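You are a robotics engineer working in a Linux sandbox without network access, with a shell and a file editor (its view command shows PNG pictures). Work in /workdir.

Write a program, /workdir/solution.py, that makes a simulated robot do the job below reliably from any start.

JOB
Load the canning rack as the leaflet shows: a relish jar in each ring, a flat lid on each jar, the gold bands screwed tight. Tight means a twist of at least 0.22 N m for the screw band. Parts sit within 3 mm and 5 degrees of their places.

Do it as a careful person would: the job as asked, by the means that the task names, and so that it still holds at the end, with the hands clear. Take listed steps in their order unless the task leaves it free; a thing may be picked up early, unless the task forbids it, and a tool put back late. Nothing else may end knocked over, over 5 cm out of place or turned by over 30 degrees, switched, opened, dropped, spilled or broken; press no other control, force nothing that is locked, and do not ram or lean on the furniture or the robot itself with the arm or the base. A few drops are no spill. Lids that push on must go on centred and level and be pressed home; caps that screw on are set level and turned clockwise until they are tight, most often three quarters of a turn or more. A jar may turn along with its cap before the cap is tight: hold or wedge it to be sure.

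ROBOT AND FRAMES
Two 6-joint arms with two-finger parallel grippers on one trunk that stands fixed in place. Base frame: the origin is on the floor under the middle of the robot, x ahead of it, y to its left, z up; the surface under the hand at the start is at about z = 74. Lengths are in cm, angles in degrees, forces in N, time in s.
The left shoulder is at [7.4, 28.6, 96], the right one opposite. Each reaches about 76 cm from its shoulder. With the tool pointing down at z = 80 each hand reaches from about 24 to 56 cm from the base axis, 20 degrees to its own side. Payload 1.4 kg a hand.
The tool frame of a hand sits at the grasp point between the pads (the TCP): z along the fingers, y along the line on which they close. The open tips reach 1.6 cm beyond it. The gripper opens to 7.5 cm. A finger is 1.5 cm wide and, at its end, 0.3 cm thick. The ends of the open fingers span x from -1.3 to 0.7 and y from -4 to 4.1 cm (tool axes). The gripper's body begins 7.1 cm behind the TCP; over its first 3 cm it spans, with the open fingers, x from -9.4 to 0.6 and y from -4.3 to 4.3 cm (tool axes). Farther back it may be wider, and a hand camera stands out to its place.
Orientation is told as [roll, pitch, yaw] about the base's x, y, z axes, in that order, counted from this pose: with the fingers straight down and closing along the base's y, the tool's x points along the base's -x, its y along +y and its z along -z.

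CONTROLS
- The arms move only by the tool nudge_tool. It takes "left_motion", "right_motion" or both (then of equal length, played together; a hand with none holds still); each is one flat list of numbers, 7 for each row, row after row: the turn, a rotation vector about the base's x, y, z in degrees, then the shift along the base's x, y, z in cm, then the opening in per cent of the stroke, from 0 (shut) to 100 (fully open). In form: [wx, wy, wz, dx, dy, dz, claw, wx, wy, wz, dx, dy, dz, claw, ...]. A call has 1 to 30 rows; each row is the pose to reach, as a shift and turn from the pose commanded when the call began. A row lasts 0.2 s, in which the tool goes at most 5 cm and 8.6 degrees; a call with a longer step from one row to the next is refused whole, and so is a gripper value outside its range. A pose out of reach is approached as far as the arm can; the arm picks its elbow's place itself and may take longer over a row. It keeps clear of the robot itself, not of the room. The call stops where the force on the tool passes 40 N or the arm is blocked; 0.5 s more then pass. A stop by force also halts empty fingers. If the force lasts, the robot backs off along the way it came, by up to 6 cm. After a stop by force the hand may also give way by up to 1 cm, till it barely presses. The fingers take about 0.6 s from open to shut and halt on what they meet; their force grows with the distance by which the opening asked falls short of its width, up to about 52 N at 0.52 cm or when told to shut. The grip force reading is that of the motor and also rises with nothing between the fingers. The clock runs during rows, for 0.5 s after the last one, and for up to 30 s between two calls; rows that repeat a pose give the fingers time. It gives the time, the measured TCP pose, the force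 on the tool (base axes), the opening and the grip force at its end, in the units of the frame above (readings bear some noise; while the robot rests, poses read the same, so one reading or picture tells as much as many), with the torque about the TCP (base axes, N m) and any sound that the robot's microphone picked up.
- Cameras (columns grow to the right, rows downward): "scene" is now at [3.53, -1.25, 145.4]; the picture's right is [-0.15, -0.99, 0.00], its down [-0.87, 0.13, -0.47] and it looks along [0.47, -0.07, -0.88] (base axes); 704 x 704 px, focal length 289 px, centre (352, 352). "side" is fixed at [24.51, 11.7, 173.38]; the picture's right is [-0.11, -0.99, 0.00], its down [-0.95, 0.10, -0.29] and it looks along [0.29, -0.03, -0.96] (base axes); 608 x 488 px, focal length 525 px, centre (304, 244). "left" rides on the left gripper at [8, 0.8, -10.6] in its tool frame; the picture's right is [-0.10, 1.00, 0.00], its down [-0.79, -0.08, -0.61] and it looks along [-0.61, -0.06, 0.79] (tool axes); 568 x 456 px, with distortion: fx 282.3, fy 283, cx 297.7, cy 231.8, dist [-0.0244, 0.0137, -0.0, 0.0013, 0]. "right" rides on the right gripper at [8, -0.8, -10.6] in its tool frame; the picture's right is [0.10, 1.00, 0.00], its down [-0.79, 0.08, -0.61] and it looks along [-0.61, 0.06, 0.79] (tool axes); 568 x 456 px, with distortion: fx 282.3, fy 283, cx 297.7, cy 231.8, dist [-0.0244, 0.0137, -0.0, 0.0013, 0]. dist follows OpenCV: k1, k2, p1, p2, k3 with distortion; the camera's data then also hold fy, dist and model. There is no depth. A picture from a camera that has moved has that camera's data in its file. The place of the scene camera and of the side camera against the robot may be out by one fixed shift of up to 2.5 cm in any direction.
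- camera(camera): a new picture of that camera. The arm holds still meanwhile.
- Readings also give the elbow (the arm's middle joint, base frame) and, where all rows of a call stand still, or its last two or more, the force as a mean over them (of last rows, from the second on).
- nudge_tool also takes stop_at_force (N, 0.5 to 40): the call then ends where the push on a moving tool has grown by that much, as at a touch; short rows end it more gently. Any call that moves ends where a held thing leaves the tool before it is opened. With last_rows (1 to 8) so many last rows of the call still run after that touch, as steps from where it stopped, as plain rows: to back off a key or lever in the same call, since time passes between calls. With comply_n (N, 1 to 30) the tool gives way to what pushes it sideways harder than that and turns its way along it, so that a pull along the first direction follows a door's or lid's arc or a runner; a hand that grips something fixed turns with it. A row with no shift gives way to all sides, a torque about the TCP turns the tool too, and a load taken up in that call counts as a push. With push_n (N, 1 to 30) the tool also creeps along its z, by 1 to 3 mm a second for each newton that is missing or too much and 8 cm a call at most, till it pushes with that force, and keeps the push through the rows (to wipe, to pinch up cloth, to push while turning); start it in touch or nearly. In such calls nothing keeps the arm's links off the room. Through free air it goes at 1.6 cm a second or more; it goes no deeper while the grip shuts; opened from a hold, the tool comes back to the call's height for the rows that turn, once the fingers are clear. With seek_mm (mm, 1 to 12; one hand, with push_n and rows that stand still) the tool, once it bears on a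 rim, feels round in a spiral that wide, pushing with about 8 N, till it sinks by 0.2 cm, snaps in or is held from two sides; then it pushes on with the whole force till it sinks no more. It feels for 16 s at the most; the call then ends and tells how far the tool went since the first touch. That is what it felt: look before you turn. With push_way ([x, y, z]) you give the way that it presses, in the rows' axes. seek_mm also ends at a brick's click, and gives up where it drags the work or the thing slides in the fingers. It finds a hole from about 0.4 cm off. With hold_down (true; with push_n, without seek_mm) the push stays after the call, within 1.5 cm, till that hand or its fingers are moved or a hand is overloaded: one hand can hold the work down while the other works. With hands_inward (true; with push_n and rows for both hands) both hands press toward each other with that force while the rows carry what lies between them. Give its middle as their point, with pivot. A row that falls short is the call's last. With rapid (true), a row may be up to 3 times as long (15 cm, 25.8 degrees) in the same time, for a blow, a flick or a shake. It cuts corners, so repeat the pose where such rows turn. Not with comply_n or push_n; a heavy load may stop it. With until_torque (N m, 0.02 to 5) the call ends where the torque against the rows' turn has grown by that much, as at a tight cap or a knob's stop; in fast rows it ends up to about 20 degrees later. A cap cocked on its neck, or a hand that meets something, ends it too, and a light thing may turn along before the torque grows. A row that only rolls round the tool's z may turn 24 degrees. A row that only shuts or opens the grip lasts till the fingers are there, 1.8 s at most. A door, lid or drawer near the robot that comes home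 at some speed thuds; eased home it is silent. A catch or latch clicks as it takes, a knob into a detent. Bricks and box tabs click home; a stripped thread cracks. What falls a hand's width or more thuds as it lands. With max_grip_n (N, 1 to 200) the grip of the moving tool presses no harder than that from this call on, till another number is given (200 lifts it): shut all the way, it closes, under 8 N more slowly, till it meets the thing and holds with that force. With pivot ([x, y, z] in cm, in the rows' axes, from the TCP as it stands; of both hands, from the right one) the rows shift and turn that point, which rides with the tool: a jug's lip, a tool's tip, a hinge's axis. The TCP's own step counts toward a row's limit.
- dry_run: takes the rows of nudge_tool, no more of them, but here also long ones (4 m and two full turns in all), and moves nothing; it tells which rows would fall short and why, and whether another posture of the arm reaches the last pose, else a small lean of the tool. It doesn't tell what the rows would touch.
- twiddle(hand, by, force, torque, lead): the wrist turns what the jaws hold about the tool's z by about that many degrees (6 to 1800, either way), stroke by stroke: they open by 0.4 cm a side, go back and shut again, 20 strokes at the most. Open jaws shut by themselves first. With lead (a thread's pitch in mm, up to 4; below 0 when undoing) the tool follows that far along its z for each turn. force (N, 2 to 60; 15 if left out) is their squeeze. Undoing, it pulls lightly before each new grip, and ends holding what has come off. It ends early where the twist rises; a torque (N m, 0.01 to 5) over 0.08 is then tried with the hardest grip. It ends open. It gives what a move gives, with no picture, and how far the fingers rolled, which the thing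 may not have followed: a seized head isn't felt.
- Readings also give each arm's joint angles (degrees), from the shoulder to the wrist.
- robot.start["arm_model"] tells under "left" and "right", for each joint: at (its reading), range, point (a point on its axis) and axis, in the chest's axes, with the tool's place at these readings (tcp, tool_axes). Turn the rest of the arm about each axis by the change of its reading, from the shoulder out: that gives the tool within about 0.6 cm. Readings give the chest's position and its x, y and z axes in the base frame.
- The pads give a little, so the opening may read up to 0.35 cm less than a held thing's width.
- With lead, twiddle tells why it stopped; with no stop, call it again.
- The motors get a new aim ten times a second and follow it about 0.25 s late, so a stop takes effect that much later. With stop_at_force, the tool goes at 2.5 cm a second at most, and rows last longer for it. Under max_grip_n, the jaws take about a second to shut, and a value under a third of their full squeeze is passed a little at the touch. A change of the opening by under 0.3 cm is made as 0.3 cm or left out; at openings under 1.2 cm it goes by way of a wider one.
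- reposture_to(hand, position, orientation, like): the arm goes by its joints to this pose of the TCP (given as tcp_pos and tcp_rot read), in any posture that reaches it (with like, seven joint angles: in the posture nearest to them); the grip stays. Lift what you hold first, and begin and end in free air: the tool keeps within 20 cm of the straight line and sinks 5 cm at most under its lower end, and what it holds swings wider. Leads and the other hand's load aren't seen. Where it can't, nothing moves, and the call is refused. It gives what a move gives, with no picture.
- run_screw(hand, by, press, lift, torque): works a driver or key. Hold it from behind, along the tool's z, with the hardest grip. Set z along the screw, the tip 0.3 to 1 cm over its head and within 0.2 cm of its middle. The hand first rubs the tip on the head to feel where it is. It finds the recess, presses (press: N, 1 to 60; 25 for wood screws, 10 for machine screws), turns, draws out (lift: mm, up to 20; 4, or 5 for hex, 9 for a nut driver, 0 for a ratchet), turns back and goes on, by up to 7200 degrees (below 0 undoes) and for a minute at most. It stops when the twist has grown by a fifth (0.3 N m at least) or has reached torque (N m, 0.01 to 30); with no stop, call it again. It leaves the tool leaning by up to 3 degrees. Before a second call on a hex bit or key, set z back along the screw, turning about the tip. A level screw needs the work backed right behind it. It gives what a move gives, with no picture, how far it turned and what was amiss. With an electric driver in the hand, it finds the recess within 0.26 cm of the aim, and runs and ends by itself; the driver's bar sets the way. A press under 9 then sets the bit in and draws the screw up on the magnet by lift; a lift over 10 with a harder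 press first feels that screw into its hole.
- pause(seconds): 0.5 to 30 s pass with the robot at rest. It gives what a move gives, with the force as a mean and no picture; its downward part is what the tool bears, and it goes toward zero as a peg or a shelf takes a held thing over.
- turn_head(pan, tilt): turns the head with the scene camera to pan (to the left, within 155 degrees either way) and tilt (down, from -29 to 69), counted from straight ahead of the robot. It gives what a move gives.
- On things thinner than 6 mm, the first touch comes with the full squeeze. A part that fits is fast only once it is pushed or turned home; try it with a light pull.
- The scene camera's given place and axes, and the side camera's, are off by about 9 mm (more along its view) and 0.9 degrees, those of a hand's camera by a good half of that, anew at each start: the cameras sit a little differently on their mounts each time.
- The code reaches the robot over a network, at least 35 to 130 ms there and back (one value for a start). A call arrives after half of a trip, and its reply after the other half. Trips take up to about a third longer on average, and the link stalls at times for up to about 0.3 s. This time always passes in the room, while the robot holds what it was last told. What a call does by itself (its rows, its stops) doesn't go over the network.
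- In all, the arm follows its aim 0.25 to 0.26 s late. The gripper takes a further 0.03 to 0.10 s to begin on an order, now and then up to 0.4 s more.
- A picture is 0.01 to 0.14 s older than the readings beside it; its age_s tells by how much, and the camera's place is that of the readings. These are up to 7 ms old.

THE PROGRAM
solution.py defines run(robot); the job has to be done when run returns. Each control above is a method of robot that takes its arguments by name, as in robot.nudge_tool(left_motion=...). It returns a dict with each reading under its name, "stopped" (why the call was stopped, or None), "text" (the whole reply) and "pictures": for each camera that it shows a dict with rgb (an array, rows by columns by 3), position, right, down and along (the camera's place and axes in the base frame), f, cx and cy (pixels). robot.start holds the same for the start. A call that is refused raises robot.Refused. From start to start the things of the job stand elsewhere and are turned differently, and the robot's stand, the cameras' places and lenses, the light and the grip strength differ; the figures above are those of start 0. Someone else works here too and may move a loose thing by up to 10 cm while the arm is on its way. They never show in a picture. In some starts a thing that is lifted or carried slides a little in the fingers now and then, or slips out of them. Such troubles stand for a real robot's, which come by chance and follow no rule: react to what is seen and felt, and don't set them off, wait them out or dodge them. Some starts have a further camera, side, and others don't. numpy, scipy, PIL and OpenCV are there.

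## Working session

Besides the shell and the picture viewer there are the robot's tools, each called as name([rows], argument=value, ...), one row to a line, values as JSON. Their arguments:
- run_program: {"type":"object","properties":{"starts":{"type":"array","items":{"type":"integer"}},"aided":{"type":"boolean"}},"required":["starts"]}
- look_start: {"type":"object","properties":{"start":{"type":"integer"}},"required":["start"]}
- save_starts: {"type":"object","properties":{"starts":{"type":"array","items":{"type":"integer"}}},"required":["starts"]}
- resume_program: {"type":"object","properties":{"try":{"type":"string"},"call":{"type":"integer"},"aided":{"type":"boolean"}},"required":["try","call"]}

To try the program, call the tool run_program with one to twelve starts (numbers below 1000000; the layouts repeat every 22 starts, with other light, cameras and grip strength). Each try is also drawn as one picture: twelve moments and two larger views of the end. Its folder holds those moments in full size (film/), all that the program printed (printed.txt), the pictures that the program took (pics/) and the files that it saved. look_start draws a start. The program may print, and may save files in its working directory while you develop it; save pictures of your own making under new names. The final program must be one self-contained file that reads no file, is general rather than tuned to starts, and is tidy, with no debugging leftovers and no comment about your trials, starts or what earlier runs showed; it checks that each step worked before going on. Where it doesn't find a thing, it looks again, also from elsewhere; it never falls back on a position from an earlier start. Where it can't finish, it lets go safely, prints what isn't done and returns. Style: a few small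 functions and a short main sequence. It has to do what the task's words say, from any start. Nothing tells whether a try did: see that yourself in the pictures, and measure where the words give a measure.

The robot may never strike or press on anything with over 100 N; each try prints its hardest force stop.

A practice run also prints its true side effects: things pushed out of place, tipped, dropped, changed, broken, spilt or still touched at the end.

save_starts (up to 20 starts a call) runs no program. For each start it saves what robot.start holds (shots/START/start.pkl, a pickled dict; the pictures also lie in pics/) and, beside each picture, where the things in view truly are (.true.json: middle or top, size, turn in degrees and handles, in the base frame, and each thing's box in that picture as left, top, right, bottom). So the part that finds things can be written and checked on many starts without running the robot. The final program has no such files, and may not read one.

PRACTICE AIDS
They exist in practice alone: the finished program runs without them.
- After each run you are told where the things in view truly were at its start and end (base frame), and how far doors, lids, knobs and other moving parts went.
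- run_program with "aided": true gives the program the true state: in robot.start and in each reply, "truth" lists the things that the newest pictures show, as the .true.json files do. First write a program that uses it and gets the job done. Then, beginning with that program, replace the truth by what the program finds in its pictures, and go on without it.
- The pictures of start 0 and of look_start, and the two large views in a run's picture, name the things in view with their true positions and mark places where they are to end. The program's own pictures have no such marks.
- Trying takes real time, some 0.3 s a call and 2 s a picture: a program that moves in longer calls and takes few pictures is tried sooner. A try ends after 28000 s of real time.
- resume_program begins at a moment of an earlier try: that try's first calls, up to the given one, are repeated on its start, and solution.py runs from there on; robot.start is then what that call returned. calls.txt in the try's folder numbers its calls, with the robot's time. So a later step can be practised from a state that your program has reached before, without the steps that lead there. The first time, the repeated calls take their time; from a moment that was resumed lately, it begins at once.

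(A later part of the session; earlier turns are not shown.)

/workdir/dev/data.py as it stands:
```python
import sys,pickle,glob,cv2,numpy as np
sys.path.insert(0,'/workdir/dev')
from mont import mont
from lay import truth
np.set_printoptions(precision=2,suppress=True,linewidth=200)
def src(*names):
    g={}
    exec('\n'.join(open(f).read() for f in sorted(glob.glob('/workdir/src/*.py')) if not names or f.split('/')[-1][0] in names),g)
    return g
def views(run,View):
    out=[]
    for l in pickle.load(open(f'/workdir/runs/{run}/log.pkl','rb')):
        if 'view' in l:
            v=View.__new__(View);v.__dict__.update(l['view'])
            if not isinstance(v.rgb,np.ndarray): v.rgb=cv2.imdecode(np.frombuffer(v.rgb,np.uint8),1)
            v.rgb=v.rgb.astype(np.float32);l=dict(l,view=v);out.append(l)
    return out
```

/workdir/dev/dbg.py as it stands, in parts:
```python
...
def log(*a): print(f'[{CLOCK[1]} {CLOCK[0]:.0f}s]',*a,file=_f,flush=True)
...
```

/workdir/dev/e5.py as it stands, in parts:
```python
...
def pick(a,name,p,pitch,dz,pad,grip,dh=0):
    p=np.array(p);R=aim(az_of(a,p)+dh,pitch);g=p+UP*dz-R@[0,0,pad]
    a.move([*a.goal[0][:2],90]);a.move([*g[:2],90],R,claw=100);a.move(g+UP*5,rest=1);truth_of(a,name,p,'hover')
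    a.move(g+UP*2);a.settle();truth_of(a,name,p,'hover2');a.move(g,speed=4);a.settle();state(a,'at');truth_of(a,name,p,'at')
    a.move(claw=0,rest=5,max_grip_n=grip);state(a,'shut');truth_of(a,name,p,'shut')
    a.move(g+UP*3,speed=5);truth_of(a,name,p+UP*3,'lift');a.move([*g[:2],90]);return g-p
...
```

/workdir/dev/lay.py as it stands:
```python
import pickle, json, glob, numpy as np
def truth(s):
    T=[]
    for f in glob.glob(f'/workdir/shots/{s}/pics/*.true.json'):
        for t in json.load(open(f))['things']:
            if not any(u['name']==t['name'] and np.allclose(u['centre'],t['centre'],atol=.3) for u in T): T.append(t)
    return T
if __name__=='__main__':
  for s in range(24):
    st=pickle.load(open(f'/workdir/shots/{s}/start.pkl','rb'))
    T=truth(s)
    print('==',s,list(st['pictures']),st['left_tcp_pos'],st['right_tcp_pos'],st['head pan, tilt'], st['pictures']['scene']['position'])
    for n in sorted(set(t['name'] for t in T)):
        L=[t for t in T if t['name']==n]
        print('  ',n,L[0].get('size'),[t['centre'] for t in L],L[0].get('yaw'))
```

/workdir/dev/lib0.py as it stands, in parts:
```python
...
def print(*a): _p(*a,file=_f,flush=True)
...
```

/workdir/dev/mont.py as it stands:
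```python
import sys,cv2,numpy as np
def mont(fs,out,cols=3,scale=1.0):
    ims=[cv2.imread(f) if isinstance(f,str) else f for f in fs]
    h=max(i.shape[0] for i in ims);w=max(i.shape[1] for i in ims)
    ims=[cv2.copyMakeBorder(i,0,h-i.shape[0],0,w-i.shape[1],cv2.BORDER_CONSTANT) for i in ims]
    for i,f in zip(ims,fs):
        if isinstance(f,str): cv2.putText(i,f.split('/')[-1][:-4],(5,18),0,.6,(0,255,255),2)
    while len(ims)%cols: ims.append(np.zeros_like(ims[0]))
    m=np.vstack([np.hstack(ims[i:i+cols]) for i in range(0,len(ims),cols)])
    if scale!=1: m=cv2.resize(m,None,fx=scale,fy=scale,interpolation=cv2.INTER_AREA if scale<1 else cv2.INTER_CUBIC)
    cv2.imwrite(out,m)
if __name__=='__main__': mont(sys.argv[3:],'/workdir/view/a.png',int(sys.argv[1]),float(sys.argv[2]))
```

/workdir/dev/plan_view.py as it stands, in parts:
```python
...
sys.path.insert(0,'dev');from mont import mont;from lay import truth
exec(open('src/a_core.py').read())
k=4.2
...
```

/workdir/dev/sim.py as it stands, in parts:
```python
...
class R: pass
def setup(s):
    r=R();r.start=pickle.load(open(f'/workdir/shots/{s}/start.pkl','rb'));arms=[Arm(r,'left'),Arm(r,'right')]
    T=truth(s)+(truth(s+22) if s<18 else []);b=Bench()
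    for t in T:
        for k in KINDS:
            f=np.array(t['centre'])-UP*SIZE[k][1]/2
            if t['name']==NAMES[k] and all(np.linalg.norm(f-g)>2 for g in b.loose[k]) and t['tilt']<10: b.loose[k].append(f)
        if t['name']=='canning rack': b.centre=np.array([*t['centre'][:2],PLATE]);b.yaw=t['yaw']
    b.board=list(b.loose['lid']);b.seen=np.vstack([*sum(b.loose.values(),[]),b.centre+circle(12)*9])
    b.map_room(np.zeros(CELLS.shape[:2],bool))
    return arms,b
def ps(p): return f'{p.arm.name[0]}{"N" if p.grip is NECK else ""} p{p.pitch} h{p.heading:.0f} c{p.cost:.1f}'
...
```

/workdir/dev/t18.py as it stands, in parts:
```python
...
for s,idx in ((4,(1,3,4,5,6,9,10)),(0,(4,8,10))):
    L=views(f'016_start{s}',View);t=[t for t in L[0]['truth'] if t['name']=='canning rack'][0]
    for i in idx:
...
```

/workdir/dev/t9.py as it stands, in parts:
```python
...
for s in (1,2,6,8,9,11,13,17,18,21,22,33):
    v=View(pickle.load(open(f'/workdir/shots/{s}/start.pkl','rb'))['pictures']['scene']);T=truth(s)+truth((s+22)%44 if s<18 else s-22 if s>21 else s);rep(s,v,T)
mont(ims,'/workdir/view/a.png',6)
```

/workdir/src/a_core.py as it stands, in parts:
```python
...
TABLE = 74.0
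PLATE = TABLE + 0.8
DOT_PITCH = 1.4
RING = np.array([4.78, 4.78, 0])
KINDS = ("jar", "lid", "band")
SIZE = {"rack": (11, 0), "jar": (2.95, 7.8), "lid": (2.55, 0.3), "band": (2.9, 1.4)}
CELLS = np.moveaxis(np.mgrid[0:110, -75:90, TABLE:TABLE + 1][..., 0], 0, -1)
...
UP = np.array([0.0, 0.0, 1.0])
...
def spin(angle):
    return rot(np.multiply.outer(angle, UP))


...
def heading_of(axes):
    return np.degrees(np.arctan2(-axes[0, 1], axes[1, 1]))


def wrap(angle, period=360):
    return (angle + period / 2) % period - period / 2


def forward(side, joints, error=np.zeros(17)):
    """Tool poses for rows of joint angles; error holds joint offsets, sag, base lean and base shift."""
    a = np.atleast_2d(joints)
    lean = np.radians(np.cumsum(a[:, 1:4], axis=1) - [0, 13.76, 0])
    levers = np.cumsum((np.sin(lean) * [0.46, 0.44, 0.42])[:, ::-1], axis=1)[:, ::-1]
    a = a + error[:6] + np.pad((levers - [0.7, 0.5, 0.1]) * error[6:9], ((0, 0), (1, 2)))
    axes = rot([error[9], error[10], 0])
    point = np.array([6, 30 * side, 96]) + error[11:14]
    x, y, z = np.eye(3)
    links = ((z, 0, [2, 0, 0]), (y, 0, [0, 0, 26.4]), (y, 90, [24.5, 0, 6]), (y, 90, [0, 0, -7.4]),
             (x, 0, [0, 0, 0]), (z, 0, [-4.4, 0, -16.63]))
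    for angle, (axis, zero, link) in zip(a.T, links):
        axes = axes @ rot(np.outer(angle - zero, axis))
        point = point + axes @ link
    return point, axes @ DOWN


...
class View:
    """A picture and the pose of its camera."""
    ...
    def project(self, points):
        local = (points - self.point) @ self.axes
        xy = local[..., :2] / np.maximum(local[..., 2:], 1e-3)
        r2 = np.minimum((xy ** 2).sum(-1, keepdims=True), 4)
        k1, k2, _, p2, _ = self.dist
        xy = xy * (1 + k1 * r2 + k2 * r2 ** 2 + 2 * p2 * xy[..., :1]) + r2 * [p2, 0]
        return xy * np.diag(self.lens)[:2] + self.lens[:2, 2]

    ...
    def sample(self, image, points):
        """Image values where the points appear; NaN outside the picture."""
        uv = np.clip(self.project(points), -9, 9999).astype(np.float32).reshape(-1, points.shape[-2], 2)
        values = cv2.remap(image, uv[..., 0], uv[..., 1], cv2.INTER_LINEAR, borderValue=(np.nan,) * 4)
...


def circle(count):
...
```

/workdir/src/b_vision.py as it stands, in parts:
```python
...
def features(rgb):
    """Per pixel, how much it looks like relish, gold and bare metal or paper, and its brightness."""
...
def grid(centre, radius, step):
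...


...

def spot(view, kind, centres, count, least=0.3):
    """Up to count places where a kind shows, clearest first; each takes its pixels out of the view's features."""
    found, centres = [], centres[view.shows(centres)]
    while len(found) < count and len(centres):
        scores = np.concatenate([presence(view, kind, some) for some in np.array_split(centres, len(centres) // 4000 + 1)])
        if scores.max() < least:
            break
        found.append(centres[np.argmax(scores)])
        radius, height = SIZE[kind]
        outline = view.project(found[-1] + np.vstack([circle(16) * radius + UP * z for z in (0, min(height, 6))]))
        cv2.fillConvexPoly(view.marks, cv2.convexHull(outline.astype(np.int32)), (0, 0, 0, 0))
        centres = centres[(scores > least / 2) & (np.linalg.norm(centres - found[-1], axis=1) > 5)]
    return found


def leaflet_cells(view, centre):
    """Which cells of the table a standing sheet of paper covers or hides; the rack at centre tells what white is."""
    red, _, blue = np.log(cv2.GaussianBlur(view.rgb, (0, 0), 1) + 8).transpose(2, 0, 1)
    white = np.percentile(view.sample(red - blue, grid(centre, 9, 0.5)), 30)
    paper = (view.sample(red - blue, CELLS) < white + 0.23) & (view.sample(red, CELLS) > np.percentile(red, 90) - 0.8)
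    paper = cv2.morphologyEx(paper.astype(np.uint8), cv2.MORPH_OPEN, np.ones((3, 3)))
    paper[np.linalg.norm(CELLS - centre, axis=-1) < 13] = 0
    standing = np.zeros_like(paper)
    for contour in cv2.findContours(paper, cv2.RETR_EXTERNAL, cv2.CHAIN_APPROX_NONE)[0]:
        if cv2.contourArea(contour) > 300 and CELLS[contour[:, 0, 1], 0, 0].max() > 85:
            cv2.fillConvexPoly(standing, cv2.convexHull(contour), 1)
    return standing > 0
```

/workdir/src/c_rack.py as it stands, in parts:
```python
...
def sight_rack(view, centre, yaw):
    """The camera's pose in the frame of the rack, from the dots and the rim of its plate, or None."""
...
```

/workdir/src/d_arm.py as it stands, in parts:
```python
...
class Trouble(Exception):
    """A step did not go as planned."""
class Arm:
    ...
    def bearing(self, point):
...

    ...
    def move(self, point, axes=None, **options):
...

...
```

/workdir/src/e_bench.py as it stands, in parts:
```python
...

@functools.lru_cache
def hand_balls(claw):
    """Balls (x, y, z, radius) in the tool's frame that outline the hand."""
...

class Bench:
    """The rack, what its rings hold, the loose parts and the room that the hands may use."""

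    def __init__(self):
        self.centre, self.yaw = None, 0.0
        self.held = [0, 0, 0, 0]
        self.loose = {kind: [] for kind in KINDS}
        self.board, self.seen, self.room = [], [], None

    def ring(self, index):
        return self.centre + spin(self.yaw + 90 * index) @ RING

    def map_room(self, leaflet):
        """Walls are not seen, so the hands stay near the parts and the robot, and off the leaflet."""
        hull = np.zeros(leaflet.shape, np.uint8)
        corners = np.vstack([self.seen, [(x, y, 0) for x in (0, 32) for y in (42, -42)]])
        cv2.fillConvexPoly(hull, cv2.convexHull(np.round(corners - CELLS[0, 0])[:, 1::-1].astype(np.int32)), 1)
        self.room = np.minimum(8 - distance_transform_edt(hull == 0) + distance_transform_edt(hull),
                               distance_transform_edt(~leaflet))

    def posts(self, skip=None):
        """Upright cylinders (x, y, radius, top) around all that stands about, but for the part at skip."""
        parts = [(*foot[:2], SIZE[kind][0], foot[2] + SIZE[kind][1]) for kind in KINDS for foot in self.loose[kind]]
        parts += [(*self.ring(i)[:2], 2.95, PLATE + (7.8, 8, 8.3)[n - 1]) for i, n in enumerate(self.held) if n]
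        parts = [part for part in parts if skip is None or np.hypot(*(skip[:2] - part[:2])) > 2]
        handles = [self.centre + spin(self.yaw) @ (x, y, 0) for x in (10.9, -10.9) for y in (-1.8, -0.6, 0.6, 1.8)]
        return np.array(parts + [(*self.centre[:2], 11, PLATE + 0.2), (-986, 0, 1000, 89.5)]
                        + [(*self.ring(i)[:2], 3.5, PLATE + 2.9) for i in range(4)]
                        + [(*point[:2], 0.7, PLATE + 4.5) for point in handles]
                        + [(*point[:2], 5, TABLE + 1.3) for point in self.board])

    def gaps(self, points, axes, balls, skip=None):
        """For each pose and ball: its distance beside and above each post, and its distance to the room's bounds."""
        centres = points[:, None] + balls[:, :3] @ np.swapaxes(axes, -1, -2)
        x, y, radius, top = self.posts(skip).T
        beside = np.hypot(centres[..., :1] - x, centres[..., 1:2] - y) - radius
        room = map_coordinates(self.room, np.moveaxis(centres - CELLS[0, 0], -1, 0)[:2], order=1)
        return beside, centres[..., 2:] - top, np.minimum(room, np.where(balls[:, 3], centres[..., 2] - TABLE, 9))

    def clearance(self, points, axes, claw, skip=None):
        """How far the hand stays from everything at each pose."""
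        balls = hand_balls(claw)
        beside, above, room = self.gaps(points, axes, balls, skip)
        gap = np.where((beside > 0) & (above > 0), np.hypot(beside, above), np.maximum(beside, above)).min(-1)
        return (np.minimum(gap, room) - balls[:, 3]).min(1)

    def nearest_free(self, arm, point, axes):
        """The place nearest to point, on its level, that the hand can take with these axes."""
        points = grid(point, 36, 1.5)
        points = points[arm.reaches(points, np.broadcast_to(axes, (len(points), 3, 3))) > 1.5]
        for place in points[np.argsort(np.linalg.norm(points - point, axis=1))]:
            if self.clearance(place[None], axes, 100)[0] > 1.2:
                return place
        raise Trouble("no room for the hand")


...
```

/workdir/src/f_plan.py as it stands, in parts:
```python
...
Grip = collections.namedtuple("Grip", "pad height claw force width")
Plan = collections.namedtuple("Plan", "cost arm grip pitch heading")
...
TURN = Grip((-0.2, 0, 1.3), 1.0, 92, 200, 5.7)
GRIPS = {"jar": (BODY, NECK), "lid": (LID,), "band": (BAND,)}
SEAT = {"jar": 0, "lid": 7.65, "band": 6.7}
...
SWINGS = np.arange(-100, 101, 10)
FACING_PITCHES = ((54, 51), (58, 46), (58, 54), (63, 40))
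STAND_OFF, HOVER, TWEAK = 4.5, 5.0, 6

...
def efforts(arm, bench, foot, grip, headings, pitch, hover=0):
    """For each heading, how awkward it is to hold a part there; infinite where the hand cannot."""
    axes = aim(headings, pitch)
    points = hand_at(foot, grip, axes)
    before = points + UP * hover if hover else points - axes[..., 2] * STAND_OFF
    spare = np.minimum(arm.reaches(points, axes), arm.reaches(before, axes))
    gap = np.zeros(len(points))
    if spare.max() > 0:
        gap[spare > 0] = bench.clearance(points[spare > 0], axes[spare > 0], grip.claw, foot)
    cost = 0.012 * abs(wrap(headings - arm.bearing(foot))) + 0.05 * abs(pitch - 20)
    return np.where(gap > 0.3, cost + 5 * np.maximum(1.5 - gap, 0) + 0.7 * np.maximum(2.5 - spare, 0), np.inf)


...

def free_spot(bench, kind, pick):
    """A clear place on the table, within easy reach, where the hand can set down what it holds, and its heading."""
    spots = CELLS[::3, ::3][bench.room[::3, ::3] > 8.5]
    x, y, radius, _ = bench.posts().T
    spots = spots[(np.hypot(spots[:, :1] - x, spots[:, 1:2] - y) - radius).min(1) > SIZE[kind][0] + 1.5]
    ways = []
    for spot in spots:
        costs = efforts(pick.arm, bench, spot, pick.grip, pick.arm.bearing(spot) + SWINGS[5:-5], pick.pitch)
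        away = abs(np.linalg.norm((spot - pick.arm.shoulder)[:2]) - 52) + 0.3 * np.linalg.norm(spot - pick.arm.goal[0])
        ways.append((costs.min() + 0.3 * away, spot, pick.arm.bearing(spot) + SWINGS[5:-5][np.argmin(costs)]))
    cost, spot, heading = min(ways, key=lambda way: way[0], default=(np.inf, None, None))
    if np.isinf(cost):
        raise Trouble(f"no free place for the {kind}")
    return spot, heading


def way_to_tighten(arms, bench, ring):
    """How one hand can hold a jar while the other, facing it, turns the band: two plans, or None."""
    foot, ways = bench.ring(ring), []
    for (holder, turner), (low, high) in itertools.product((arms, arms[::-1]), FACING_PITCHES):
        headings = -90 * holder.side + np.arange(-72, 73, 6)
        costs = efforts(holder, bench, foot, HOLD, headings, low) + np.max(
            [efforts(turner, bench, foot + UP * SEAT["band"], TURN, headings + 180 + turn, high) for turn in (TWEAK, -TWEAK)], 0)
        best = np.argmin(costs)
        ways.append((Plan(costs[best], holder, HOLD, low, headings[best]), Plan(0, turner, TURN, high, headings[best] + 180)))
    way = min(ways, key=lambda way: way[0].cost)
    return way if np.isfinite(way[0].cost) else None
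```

View /workdir/view/a.png

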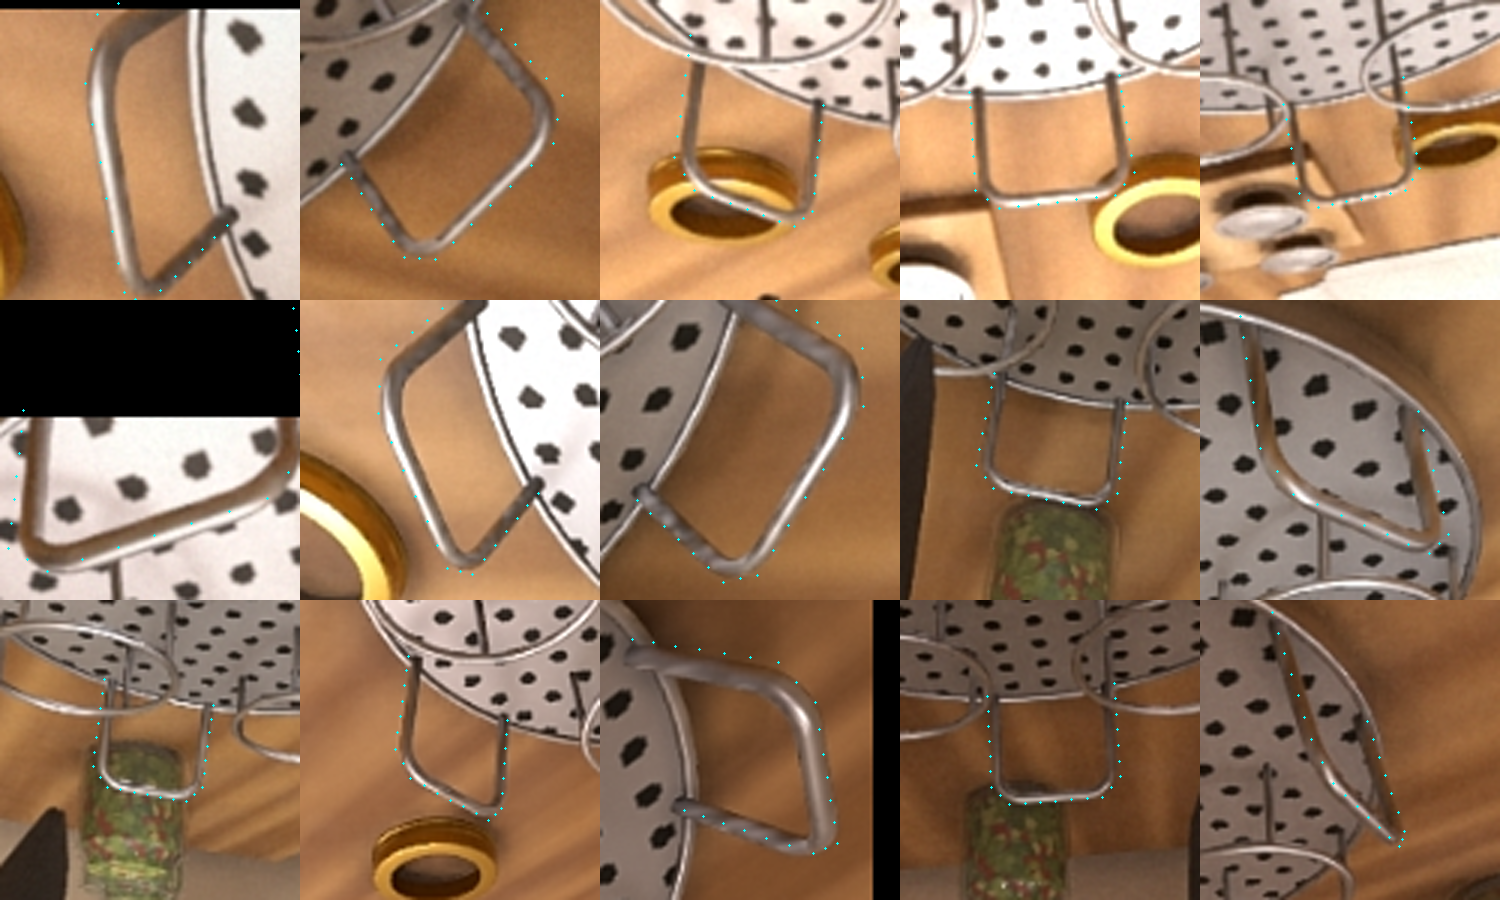

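```bash
cd /workdir && python3 - <<'E'
s=open('src/e_bench.py').read()
a=s.index('class Bench:');b=s.index('    def gaps(')
s=s[:a]+'''class Bench:
    """The rack, how far each ring has got (0 empty to 4 tight), the loose parts and the room for the hands."""

    def __init__(self, centre, leaflet):
        self.centre, self.yaw, self.leaflet = centre, 0.0, leaflet
        self.held = [0, 0, 0, 0]
        self.loose = {kind: [] for kind in KINDS}
        self.pegs, self.seen, self.head_error = [], list(centre + circle(12) * 9), np.zeros(3)
        self.map_room()

    def ring(self, index):
        return self.centre + spin(self.yaw + 90 * index) @ RING

    def handle(self, end):
        return self.centre + spin(self.yaw + end) @ [10.9, 0, 0]

    def moved(self, centre, yaw):
        other = copy.copy(self)
        other.centre, other.yaw = centre, yaw
        return other

    def wanted(self, kind):
        return sum(stage <= KINDS.index(kind) for stage in self.held)

    def sight(self, view):
        """Takes the rack's pose from a hand's picture, if that shows enough of the plate."""
        seen = sight_rack(view, self.centre, self.yaw)
        if seen:
            frame = view.axes @ seen[1].T
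            self.centre, self.yaw = view.point - frame @ seen[0], heading_of(frame)
        return bool(seen)

    def map_room(self):
        """Walls and edges are not seen: table is where parts have stood, and the hands stay near it and the robot."""
        self.seen += sum(self.loose.values(), [])
        self.table = depth_in_hull(self.seen)
        self.room = np.minimum(8 + depth_in_hull(self.seen + [(x, y, 0) for x in (0, 32) for y in (42, -42)]),
                               distance_transform_edt(~self.leaflet))

    def posts(self, skip=None):
        """Upright cylinders (x, y, radius, top) around all that stands about, but for the part at skip."""
        parts = [(*foot[:2], SIZE[kind][0], foot[2] + SIZE[kind][1]) for kind in KINDS for foot in self.loose[kind]]
        parts += [(*self.ring(i)[:2], 2.95, PLATE + 7.7 + 0.15 * stage) for i, stage in enumerate(self.held) if stage]
        parts = [part for part in parts if skip is None or np.hypot(*(skip[:2] - part[:2])) > 2]
        handles = [self.handle(end) + spin(self.yaw) @ (0, y, 0) for end in (0, 180) for y in (-1.8, -0.6, 0.6, 1.8)]
        return np.array(parts + [(*self.centre[:2], 11, PLATE + 0.2), (-986, 0, 1000, 89.5)]
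                        + [(*self.ring(i)[:2], 3.5, PLATE + 2.9) for i in range(4)]
                        + [(*point[:2], 0.7, PLATE + 4.5) for point in handles]
                        + [(*peg[:2], *size) for peg in self.pegs + self.loose["lid"] for size in ((5, TABLE + 1.3), (1.5, PEG))])

'''+s[b:]
s=s.replace('''@functools.lru_cache
def hand_balls''','''def depth_in_hull(points):
    """For each cell of the table, how far it lies inside the hull of the points; below zero outside."""
    hull = np.zeros(CELLS.shape[:2], np.uint8)
    cv2.fillConvexPoly(hull, cv2.convexHull(np.round(points - CELLS[0, 0])[:, 1::-1].astype(np.int32)), 1)
    return distance_transform_edt(hull) - distance_transform_edt(hull == 0)


@functools.lru_cache
def hand_balls''')
open('src/e_bench.py','w').write(s)

s=open('src/a_core.py').read()
s=s.replace("PLATE = TABLE + 0.8\n","PLATE, PEG = TABLE + 0.8, TABLE + 2.2\n")
s=s.replace('''def forward(side''','''def span(a, b):
    """Level distance."""
    return np.linalg.norm((a - b)[..., :2], axis=-1)


def forward(side''')
open('src/a_core.py','w').write(s)

s=open('src/b_vision.py').read()
s=s.replace('''        radius, height = SIZE[kind]
        outline = view.project(found[-1] + np.vstack([circle(16) * radius + UP * z for z in (0, min(height, 6))]))
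        cv2.fillConvexPoly(view.marks, cv2.convexHull(outline.astype(np.int32)), (0, 0, 0, 0))
''','''        blank(view, found[-1], SIZE[kind][0], min(SIZE[kind][1], 6))
''')
s=s.replace('''def spot(view''','''def blank(view, foot, radius, height):
    """Takes the pixels of an upright cylinder out of the view's features."""
    outline = view.project(foot + np.vstack([circle(16) * radius + UP * z for z in (0, height)]))
    cv2.fillConvexPoly(view.marks, cv2.convexHull(outline.astype(np.int32)), (0, 0, 0, 0))


def spot(view''')
s=s.replace("clearest first; each takes its pixels out of the view's features.","clearest first; each is blanked once it is found.")
open('src/b_vision.py','w').write(s)

s=open('src/c_rack.py').read()
s+='''

def handle_marks(view, centre, yaw):
    """How clearly a picture shows the bars of the handles toward yaw and opposite it, grey against the wood."""
    warmth = np.log(view.rgb[..., 0] + 8) - np.log(view.rgb[..., 2] + 8)
    bars = centre + np.array([[(x, y, 4.3) for y in np.linspace(-2, 2, 12)] for x in (11.25, -11.25)]) @ spin(yaw).T
    across = np.cross(spin(yaw)[:, 1], bars - view.point)
    across /= np.linalg.norm(across, axis=-1, keepdims=True)
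    bar, *sides = (view.sample(warmth, bars + across * shift) for shift in (0, 0.45, -0.45))
    return np.nansum(np.clip(np.minimum(*sides) - bar, 0, 1))
'''
open('src/c_rack.py','w').write(s)

s=open('src/f_plan.py').read()
s=s.replace('''GRIPS = {''','''HANDLE = Grip((-0.3, 0, 0.9), 2.6, 94, 200, 4.9)
GRIPS = {''')
s=s.replace('''    gap = np.zeros(len(points))
''','''    spare[span(points - 10 * axes[..., 2], PARK * [1, -arm.side, 1]) < 22] = 0
    gap = np.zeros(len(points))
''')
s=s.replace("STAND_OFF, HOVER, TWEAK","PARK = np.array([25.0, 40, 101])\nSTAND_OFF, HOVER, TWEAK")
a=s.index('def free_spot');b=s.index('def way_to_tighten')
s=s[:a]+'''def free_spot(bench, kind, pick):
    """A clear place on the table, within easy reach, where the hand can set down what it holds, and its heading."""
    spots = CELLS[::2, ::2][bench.table[::2, ::2] > 0]
    posts = bench.posts()
    spots = spots[(span(spots[:, None], posts) - posts[:, 2]).min(1) > SIZE[kind][0] + 1.5]
    ways = []
    for spot in spots:
        headings = pick.arm.bearing(spot) + SWINGS[5:-5]
        costs = efforts(pick.arm, bench, spot, pick.grip, headings, pick.pitch)
        away = abs(span(spot, pick.arm.shoulder) - 52) + 0.3 * span(spot, pick.arm.goal[0])
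        ways.append((costs.min() + 0.3 * away, spot, headings[np.argmin(costs)]))
    cost, spot, heading = min(ways, key=lambda way: way[0], default=(np.inf, None, None))
    if np.isinf(cost):
        raise Trouble(f"no free place for the {kind}")
    return spot, heading


'''+s[b:]
s=s.replace('''turns the band: two plans, or None."""''','''turns the band: a plan for each."""''')
s=s.replace('''    way = min(ways, key=lambda way: way[0].cost)
    return way if np.isfinite(way[0].cost) else None
''','''    return min(ways, key=lambda way: way[0].cost)


def place_to_tighten(arms, bench, rings):
    """The nearest pose of the rack at which both hands get at these rings with ease."""
    askew = wrap(bench.yaw, 90)
    yaw = bench.yaw - askew + np.clip(askew, -10, 10)
    spots = CELLS[::2, ::2][(bench.table[::2, ::2] > 7) & (bench.room[::2, ::2] > 13)] + UP * (PLATE - TABLE)
    for spot in sorted(spots, key=lambda spot: span(spot, bench.centre)):
        if (all(span(spot, peg) > 16.5 for peg in bench.pegs) and all(span(spot, arm.shoulder) < 62 for arm in arms)
                and all(way_to_tighten(arms, bench.moved(spot, yaw), ring)[0].cost < 8.5 for ring in rings)):
            return spot, yaw
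    raise Trouble("no place where both hands reach the jars")


def route_to(bench, centre, yaw):
    """The bench at each step of sliding the rack to a pose, round the peg board."""
    turn = wrap(yaw - bench.yaw)
    shares = np.linspace(0, 1, int(max(span(centre, bench.centre) / 2, abs(turn) / 8)) + 2)
    points = bench.centre + np.outer(shares, centre - bench.centre) * [1, 1, 0]
    for peg in bench.pegs * 8:
        points[1:-1] += (points[1:-1] - peg) * [1, 1, 0] * np.maximum(17 / span(points[1:-1], peg) - 1, 0)[:, None]
    return [bench.moved(point, bench.yaw + share * turn) for point, share in zip(points, shares)]


def way_to_slide(arms, route):
    """The grip on a handle that takes the rack farthest along a route: its plan, the handle and the stretch done."""
    ways = []
    for arm, end, facing, pitch in itertools.product(arms, (0, 180), (0, 180), (10, 22, 35)):
        costs = [efforts(arm, stop, stop.handle(end), HANDLE, np.array([stop.yaw + end + facing]), pitch)[0] for stop in route]
        steps = np.argmax(np.r_[np.isinf(costs), True])
        if steps > 1:
            ways.append((Plan(max(costs[:steps]) - 10 * steps, arm, HANDLE, pitch, route[0].yaw + end + facing), end, route[:steps]))
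    if not ways:
        raise Trouble("no hand can slide the rack")
    return min(ways, key=lambda way: way[0].cost)
''')
open('src/f_plan.py','w').write(s)

s=open('dev/sim.py').read()
s=s.replace("b=Bench()","r=[t for t in T if t['name']=='canning rack'][0];b=Bench(np.array([*r['centre'][:2],PLATE]),np.zeros(CELLS.shape[:2],bool))")
s=s.replace("""    b.board=list(b.loose['lid']);b.seen=np.vstack([*sum(b.loose.values(),[]),b.centre+circle(12)*9])
    b.map_room(np.zeros(CELLS.shape[:2],bool))""","""    b.pegs=list(b.loose['lid']);b.map_room()""")
open('dev/sim.py','w').write(s)
E
cd dev && cat > t16.py <<'E'
from sim import *
for s in map(int,sys.argv[1:]):
    arms,b=setup(s);b.held=[3]*4;b.loose={k:[] for k in KINDS};o='';t0=time.time();home=b.centre,b.yaw
    def slide(c,y):
        global b,o
        p,end,R=way_to_slide(arms,route_to(b,c,y));b=R[-1];o+=f'[{ps(p)} e{end} -> {b.centre[0]:.0f},{b.centre[1]:.0f},{b.yaw:.0f}] '
    try:
      for n in range(12):
        rings=[r for r in range(4) if b.held[r]<4]
        if not rings: break
        W={r:way_to_tighten(arms,b,r) for r in rings};r=min(W,key=lambda r:W[r][0].cost)
        if W[r][0].cost<10: b.held[r]=4;o+=f'{r}:{W[r][0].cost:.1f} '
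        else: slide(*place_to_tighten(arms,b,rings))
      for n in range(3):
        if span(b.centre,home[0])>2 or abs(wrap(b.yaw-home[1]))>10: slide(*home)
    except Trouble as e: o+=str(e)
    print(s,f'{home[0][0]:.0f},{home[0][1]:.0f},{home[1]:.0f}',len(b.pegs),o,round(time.time()-t0,1))
E
(python3 t16.py 0 1 2 3 4 5 6 7 8 9 10 > /tmp/o1 &  python3 t16.py 11 12 13 14 15 16 17 18 19 20 21 > /tmp/o2; wait); cat /tmp/o1 /tmp/o2
```

```text
0 58,0,-138 4 [r p35 h42 c-56.5 e0 -> 50,1,-170] 3:7.1 0:7.1 2:7.3 1:8.3 [r p35 h10 c-56.5 e0 -> 58,0,-138]  8.5
1 39,12,-88 4 3:6.9 2:7.0 0:7.1 1:7.3  1.3
2 49,3,-89 4 3:7.0 2:7.1 0:7.3 1:7.7  1.4
3 32,41,-90 4 no place where both hands reach the jars 0.4
4 38,10,-90 4 3:6.8 2:6.9 0:7.0 1:7.1  1.4
5 55,-2,-142 4 3:8.8 [r p35 h38 c-46.5 e0 -> 50,1,-170] 0:7.1 2:7.3 1:8.3 [r p35 h10 c-46.5 e0 -> 55,-2,-142]  8.5
6 48,-2,-121 4 3:7.0 2:7.1 0:7.4 1:8.1  1.4
7 38,35,-90 4 3:9.3 no place where both hands reach the jars 1.4
8 50,5,-136 4 0:7.4 3:8.3 2:9.6 [r p35 h44 c-56.4 e0 -> 50,7,-170] 1:8.5 [r p35 h10 c-56.4 e0 -> 50,5,-136]  2.3
9 43,4,-87 4 3:6.9 2:6.9 0:7.1 1:7.1  1.7
10 54,4,-144 4 3:7.8 [r p35 h36 c-46.5 e0 -> 48,3,-170] 0:7.1 2:7.3 1:7.4 [r p35 h10 c-46.5 e0 -> 54,4,-144]  7.7
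11 50,-0,-129 4 3:7.0 2:7.4 0:7.9 [r p35 h51 c-46.2 e0 -> 50,-1,-100] 1:8.3 [r p35 h80 c-46.2 e0 -> 50,-0,-129]  2.3
12 44,5,58 4 1:6.9 3:7.2 0:7.3 2:7.3  1.7
13 37,8,-3 4 2:6.8 1:6.9 3:7.0 0:7.1  1.4
14 53,6,-90 4 3:7.1 2:7.1 [r p35 h90 c-36.1 e0 -> 48,5,-90] 0:7.2 1:8.0 [r p35 h90 c-36.1 e0 -> 53,6,-90]  4.4
15 44,-6,135 4 0:6.9 3:7.3 1:7.4 [l p35 h315 c-56.4 e0 -> 44,-5,170] 2:7.1 [l p35 h350 c-56.4 e0 -> 44,-6,135]  2.7
16 56,-2,-59 4 2:7.8 [l p35 h301 c-46.2 e180 -> 50,1,-80] 3:7.1 1:7.3 0:8.3 [l p35 h280 c-46.2 e180 -> 56,-2,-59]  5.6
17 48,1,-135 4 0:7.4 2:7.4 3:7.6 [r p35 h45 c-56.2 e0 -> 48,1,-100] 1:7.4 [r p35 h80 c-56.2 e0 -> 48,1,-135]  2.7
18 50,17,-87 4 3:7.1 0:8.9 2:9.6 [l p10 h-87 c-46.3 e0 -> 44,11,-87] 1:8.2 [l p10 h-87 c-46.3 e0 -> 50,17,-87]  4.4
19 48,-5,-136 4 2:7.4 3:7.4 0:8.5 [r p35 h44 c-56.6 e0 -> 48,-5,-170] 1:7.8 [r p35 h10 c-56.6 e0 -> 48,-5,-136]  2.2
20 56,8,-135 4 0:8.8 no place where both hands reach the jars 3.7
21 31,18,-9 4 3:6.9 2:7.0 0:7.1 [l p10 h-9 c-17.0 e0 -> 32,17,-9] 1:8.5  1.8
```

```bash
cd /workdir/dev && cat > t19.py <<'E'
from data import *
globals().update(src())
def table_cells(view,centre):
    red, _, blue = np.log(cv2.GaussianBlur(view.rgb, (0, 0), 1) + 8).transpose(2, 0, 1)
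    white = np.percentile(view.sample(red - blue, grid(centre, 9, 0.5)), 30)
    w=view.sample(red-blue,CELLS)-white
    ref=np.nanpercentile(w[abs(span(CELLS,centre)-15)<2],70)
    return w/ref,ref
ims=[]
def rep(tag,v):
    C=np.mgrid[15:88:.7,-55:76:.7,0:1].reshape(3,-1).T+UP*PLATE
    c=spot(v,'rack',C,1,.1)[0];w,ref=table_cells(v,c)
    im=np.nan_to_num(v.sample(v.rgb,CELLS))[...,::-1].astype(np.uint8).copy()
    m=cv2.morphologyEx((w>.78).astype(np.uint8),cv2.MORPH_OPEN,np.ones((3,3)))
    im[m>0,1]=255;im[leaflet_cells(v,c),0]=255
    im=cv2.resize(im[::-1,::-1],None,fx=2.2,fy=2.2);cv2.putText(im,f'{tag} {ref:.2f}',(3,14),0,.5,(0,255,255),1);ims.append(im)
for s in (0,3,4,7,12,20):
    L=views(f'016_start{s}',View);rep(s,L[0]['view'])
for s in (1,2,5,6,8,9,11,13,17,18,21,22,25,33):
    rep(s,View(pickle.load(open(f'/workdir/shots/{s}/start.pkl','rb'))['pictures']['scene']))
mont(ims,'/workdir/view/a.png',4)
E
python3 t19.py
```

```text
(no output)
```

View /workdir/view/a.png

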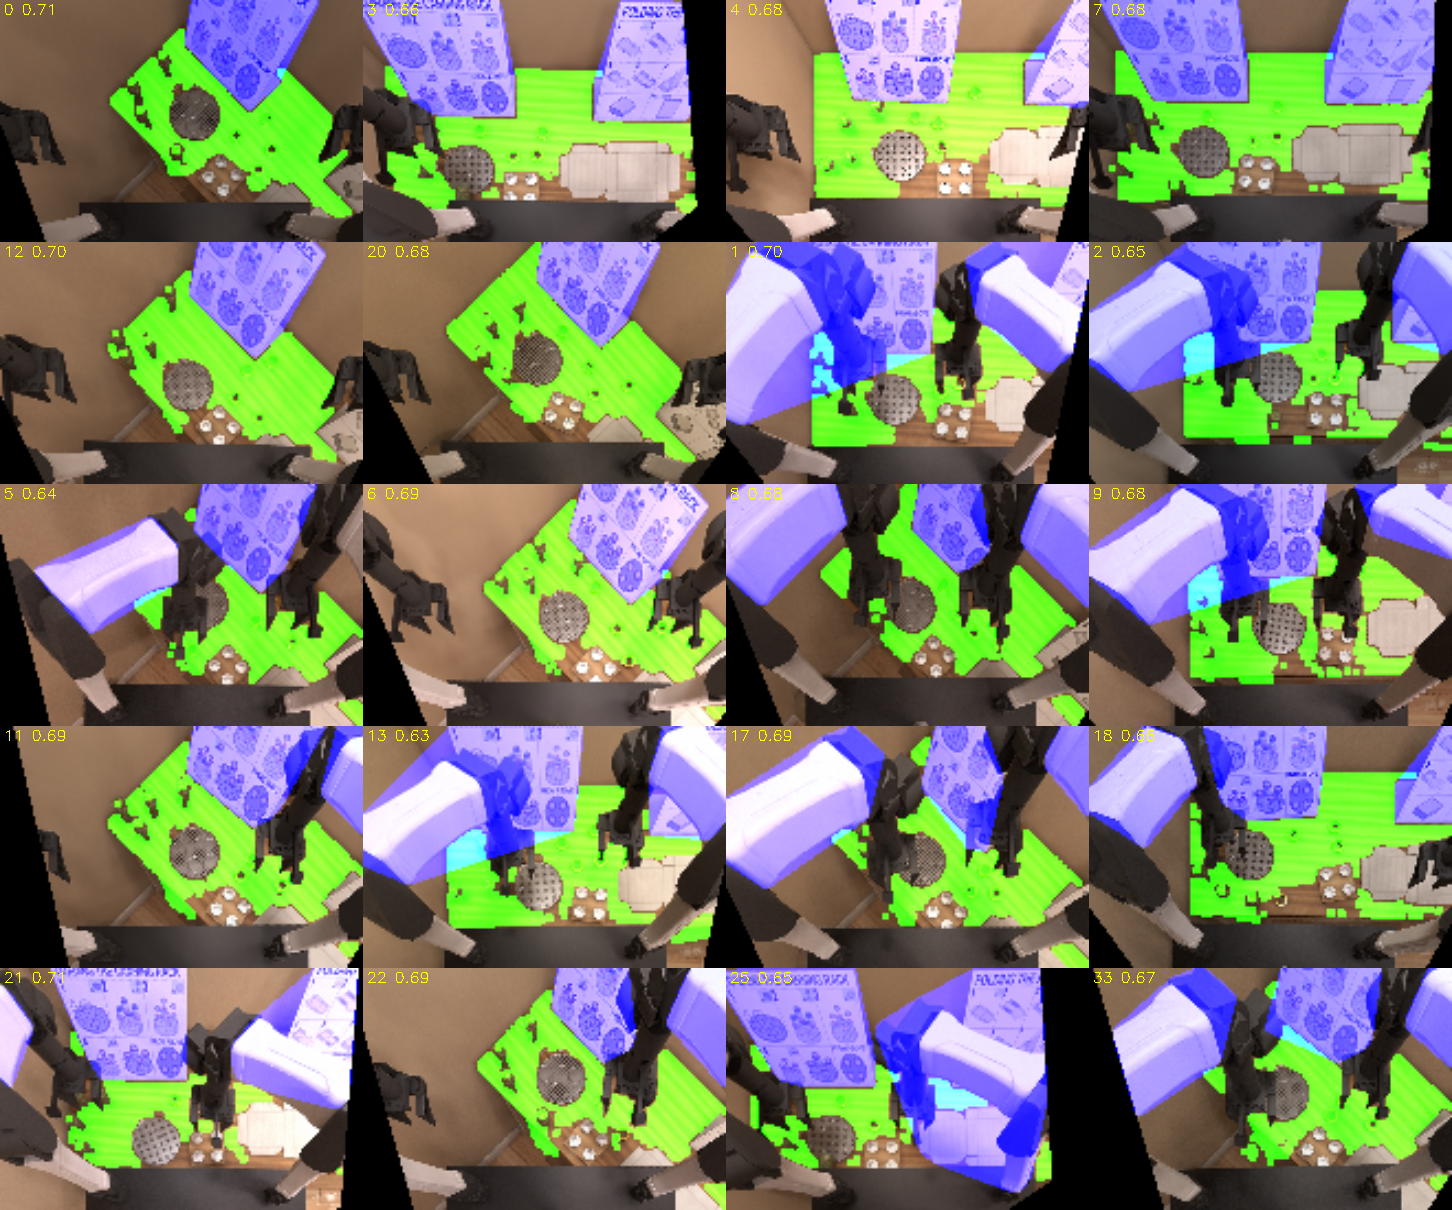

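```bash
cd /workdir && python3 - <<'E'
s=open('src/b_vision.py').read()
s=s[:s.index('def leaflet_cells')]+'''def read_table(view, centre):
    """Cells of the table that show wood, paper, and paper that stands up; the rack at centre tells what white is."""
    red, _, blue = np.log(cv2.GaussianBlur(view.rgb, (0, 0), 1) + 8).transpose(2, 0, 1)
    warmth = view.sample(red - blue, CELLS) - np.percentile(view.sample(red - blue, grid(centre, 9, 0.5)), 30)
    away = span(CELLS, centre)
    brown = warmth > 0.78 * np.nanpercentile(warmth[abs(away - 15) < 2], 70)
    white = (warmth < 0.23) & (view.sample(red, CELLS) > np.percentile(red, 90) - 0.8) & (away > 13)
    wood, paper, standing = np.zeros((3, *away.shape), np.uint8)
    for mask in (brown, white):
        solid = cv2.morphologyEx(mask.astype(np.uint8), cv2.MORPH_OPEN, np.ones((3, 3)))
        for contour in cv2.findContours(solid, cv2.RETR_EXTERNAL, cv2.CHAIN_APPROX_NONE)[0]:
            if cv2.contourArea(contour) > 300:
                upright = mask is white and CELLS[contour[:, 0, 1], 0, 0].max() > 85
                cv2.fillPoly(standing if upright else paper if mask is white else wood, [contour], 1)
                if upright:
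                    cv2.fillConvexPoly(standing, cv2.convexHull(contour), 1)
    return wood > 0, paper + standing > 0, standing > 0
'''
open('src/b_vision.py','w').write(s)

s=open('src/e_bench.py').read()
s=s.replace('''    def __init__(self, centre, leaflet):
        self.centre, self.yaw, self.leaflet = centre, 0.0, leaflet
        self.held = [0, 0, 0, 0]
        self.loose = {kind: [] for kind in KINDS}
        self.pegs, self.seen, self.head_error = [], list(centre + circle(12) * 9), np.zeros(3)
        self.map_room()
''','''    def __init__(self, view, centre, yaw=0.0):
        self.centre, self.yaw = self.home = centre, yaw
        self.held = [0, 0, 0, 0]
        self.loose = {kind: [] for kind in KINDS}
        self.pegs, self.seen = [], list(centre + circle(12) * 9)
        self.wood, self.paper, self.standing = read_table(view, centre)
        self.map_room()
''')
a=s.index('    def map_room(');b=s.index('    def posts(')
s=s[:a]+'''    def map_room(self):
        """For each cell, how much free table lies round it, and how much room a hand has above it."""
        self.seen += sum(self.loose.values(), [])
        wood, robot = list(CELLS[self.wood]), [(x, y, 0) for x in (0, 32) for y in (42, -42)]
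        self.table = np.minimum(depth_in_hull(self.seen + wood), distance_transform_edt(~self.paper))
        self.room = np.minimum(np.maximum(depth_in_hull(wood + robot), 7.5 + depth_in_hull(self.seen + robot)),
                               distance_transform_edt(~self.standing))

'''+s[b:]
open('src/e_bench.py','w').write(s)

s=open('src/f_plan.py').read()
s=s.replace("spots = CELLS[::2, ::2][bench.table[::2, ::2] > 0]","spots = CELLS[::3, ::3][bench.table[::3, ::3] > 6]")
s=s.replace("SIZE[kind][0] + 1.5]\n    ways = []","SIZE[kind][0] + 1.5]\n    spots = spots[span(spots, pick.arm.goal[0]) < 30]\n    ways = []")
a=s.index('def place_to_tighten');b=s.index('def route_to')
s=s[:a]+'''def place_to_tighten(arms, bench, ring):
    """The nearest pose of the rack at which both hands get at this ring with ease."""
    spots = CELLS[::2, ::2][(bench.table[::2, ::2] > 11) | (span(CELLS[::2, ::2], bench.home[0]) < 1.5)]
    spots = [spot + UP * (PLATE - TABLE) for spot in spots if all(span(spot, peg) > 16.5 for peg in bench.pegs)]
    moves = itertools.product(spots, range(-165, 181, 15))
    for spot, turn in sorted(moves, key=lambda move: span(move[0], bench.centre) + 0.1 * abs(move[1])):
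        moved = bench.moved(spot, bench.yaw + turn)
        near, far = sorted(span(moved.ring(ring), arm.shoulder) for arm in arms)
        if near + far < 117 and far < 68 and way_to_tighten(arms, moved, ring)[0].cost < 8:
            return spot, moved.yaw
    raise Trouble("no place where both hands reach the jar")


'''+s[b:]
open('src/f_plan.py','w').write(s)

s=open('dev/sim.py').read()
s=s.replace("b=Bench(np.array([*r['centre'][:2],PLATE]),np.zeros(CELLS.shape[:2],bool))","b=bench_of(s,r)")
s=s.replace("def setup(s):","""def bench_of(s,r):
    c=np.array([*r['centre'][:2],PLATE]);fs=sorted(glob.glob(f'/workdir/runs/*_start{s}/log.pkl'));fs=[f for f in fs if f.split('/')[-2]>='016']
    v=views(fs[0].split('/')[-2],View)[0]['view'] if fs else View(pickle.load(open(f'/workdir/shots/{s}/start.pkl','rb'))['pictures']['scene'])
    v.point=v.point+c-spot(v,'rack',grid(c,8,.5),1,.1)[0];b=Bench(v,c,r['yaw'])
    if not fs: b.paper[:]=b.standing[:]=False;b.paper[0,0]=b.standing[0,0]=True
    return b
def setup(s):""")
open('dev/sim.py','w').write(s)
s=open('dev/t16.py').read()
s=s.replace("place_to_tighten(arms,b,rings)","place_to_tighten(arms,b,max(rings,key=lambda r:sum(span(b.ring(r),a.shoulder) for a in arms)))").replace("range(12)","range(16)")
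open('dev/t16.py','w').write(s)
E
cd dev; (python3 t16.py 0 3 5 8 10 11 14 > /tmp/o1 &  python3 t16.py 7 15 16 17 18 19 20 21 > /tmp/o2; wait); cat /tmp/o1 /tmp/o2
```

```text
0 58,0,-138 4 [r p35 h42 c-56.7 e0 -> 48,1,-153] 3:7.0 0:7.1 1:7.2 2:7.4 [r p35 h27 c-56.7 e0 -> 58,0,-138]  3.4
3 32,41,-90 4 [l p10 h90 c-196.5 e180 -> 38,35,-240] 1:7.7 [l p22 h-60 c-54.4 e0 -> 38,35,-201] [l p22 h-21 c-63.2 e0 -> 38,35,-248] [l p10 h-248 c-105.6 e0 -> 38,35,-327] 2:8.2 [l p10 h-327 c-134.6 e0 -> 38,35,-224] [l p22 h-44 c-34.6 e0 -> 38,35,-201] no hand can slide the rack 16.6
5 55,-2,-142 4 3:8.8 [r p35 h38 c-46.7 e0 -> 48,-1,-157] 0:7.1 1:7.2 2:7.4 [r p35 h23 c-46.7 e0 -> 55,-2,-142]  3.0
8 50,5,-136 4 0:7.4 3:8.3 2:9.6 [r p35 h44 c-26.7 e0 -> 48,5,-151] 1:7.4 [r p35 h29 c-26.7 e0 -> 50,5,-136]  2.6
10 54,4,-144 4 3:7.8 0:8.0 [r p35 h36 c-46.4 e0 -> 50,3,-174] 1:7.8 2:8.0 [r p35 h6 c-46.4 e0 -> 54,4,-144]  3.1
11 50,-0,-129 4 3:7.0 2:7.4 0:7.9 [r p35 h51 c-26.4 e0 -> 48,-1,-114] 1:7.2 [r p35 h66 c-26.4 e0 -> 50,-0,-129]  2.7
14 53,6,-90 4 3:7.1 2:7.1 [r p35 h90 c-36.1 e0 -> 48,5,-90] 0:7.2 1:8.0 [r p35 h90 c-36.1 e0 -> 53,6,-90]  3.2
7 38,35,-90 4 3:9.3 [l p10 h90 c-146.4 e180 -> 36,33,-195] 1:7.6 [l p10 h-15 c-126.1 e180 -> 36,33,-285] 2:7.6 [l p10 h-105 c-166.1 e180 -> 36,33,-165] 0:7.2 [l p10 h15 c-106.4 e180 -> 38,35,-90]  6.6
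15 44,-6,135 4 0:6.9 3:7.3 1:7.4 [l p35 h315 c-26.6 e0 -> 44,-5,120] 2:7.2 [l p35 h300 c-26.6 e0 -> 44,-6,135]  2.4
16 56,-2,-59 4 2:7.8 [l p35 h301 c-46.1 e180 -> 50,1,-89] 3:7.1 0:7.8 1:8.3 [l p35 h271 c-46.1 e180 -> 56,-2,-59]  3.7
17 48,1,-135 4 0:7.4 2:7.4 3:7.6 [r p35 h45 c-26.7 e0 -> 48,1,-150] 1:7.6 [r p35 h30 c-26.7 e0 -> 48,1,-135]  2.0
18 50,17,-87 4 3:7.1 0:8.9 2:9.6 [r p35 h93 c-56.1 e0 -> 46,9,-87] 1:7.9 [r p35 h93 c-56.1 e0 -> 50,17,-87]  8.4
19 48,-5,-136 4 2:7.4 3:7.4 0:8.5 [r p35 h44 c-26.7 e0 -> 48,-5,-151] 1:7.9 [r p35 h29 c-26.7 e0 -> 48,-5,-136]  2.3
20 56,8,-135 4 0:8.8 [r p35 h45 c-66.3 e0 -> 50,11,-180] 3:7.1 1:7.7 [r p35 h0 c-106.3 e0 -> 50,11,-105] 2:7.4 [r p35 h75 c-46.4 e0 -> 56,8,-135]  7.5
21 31,18,-9 4 3:6.9 2:7.0 0:7.1 [l p10 h-9 c-26.9 e0 -> 32,17,6] 1:7.9 [l p10 h6 c-26.9 e0 -> 31,18,-9]  2.8
```

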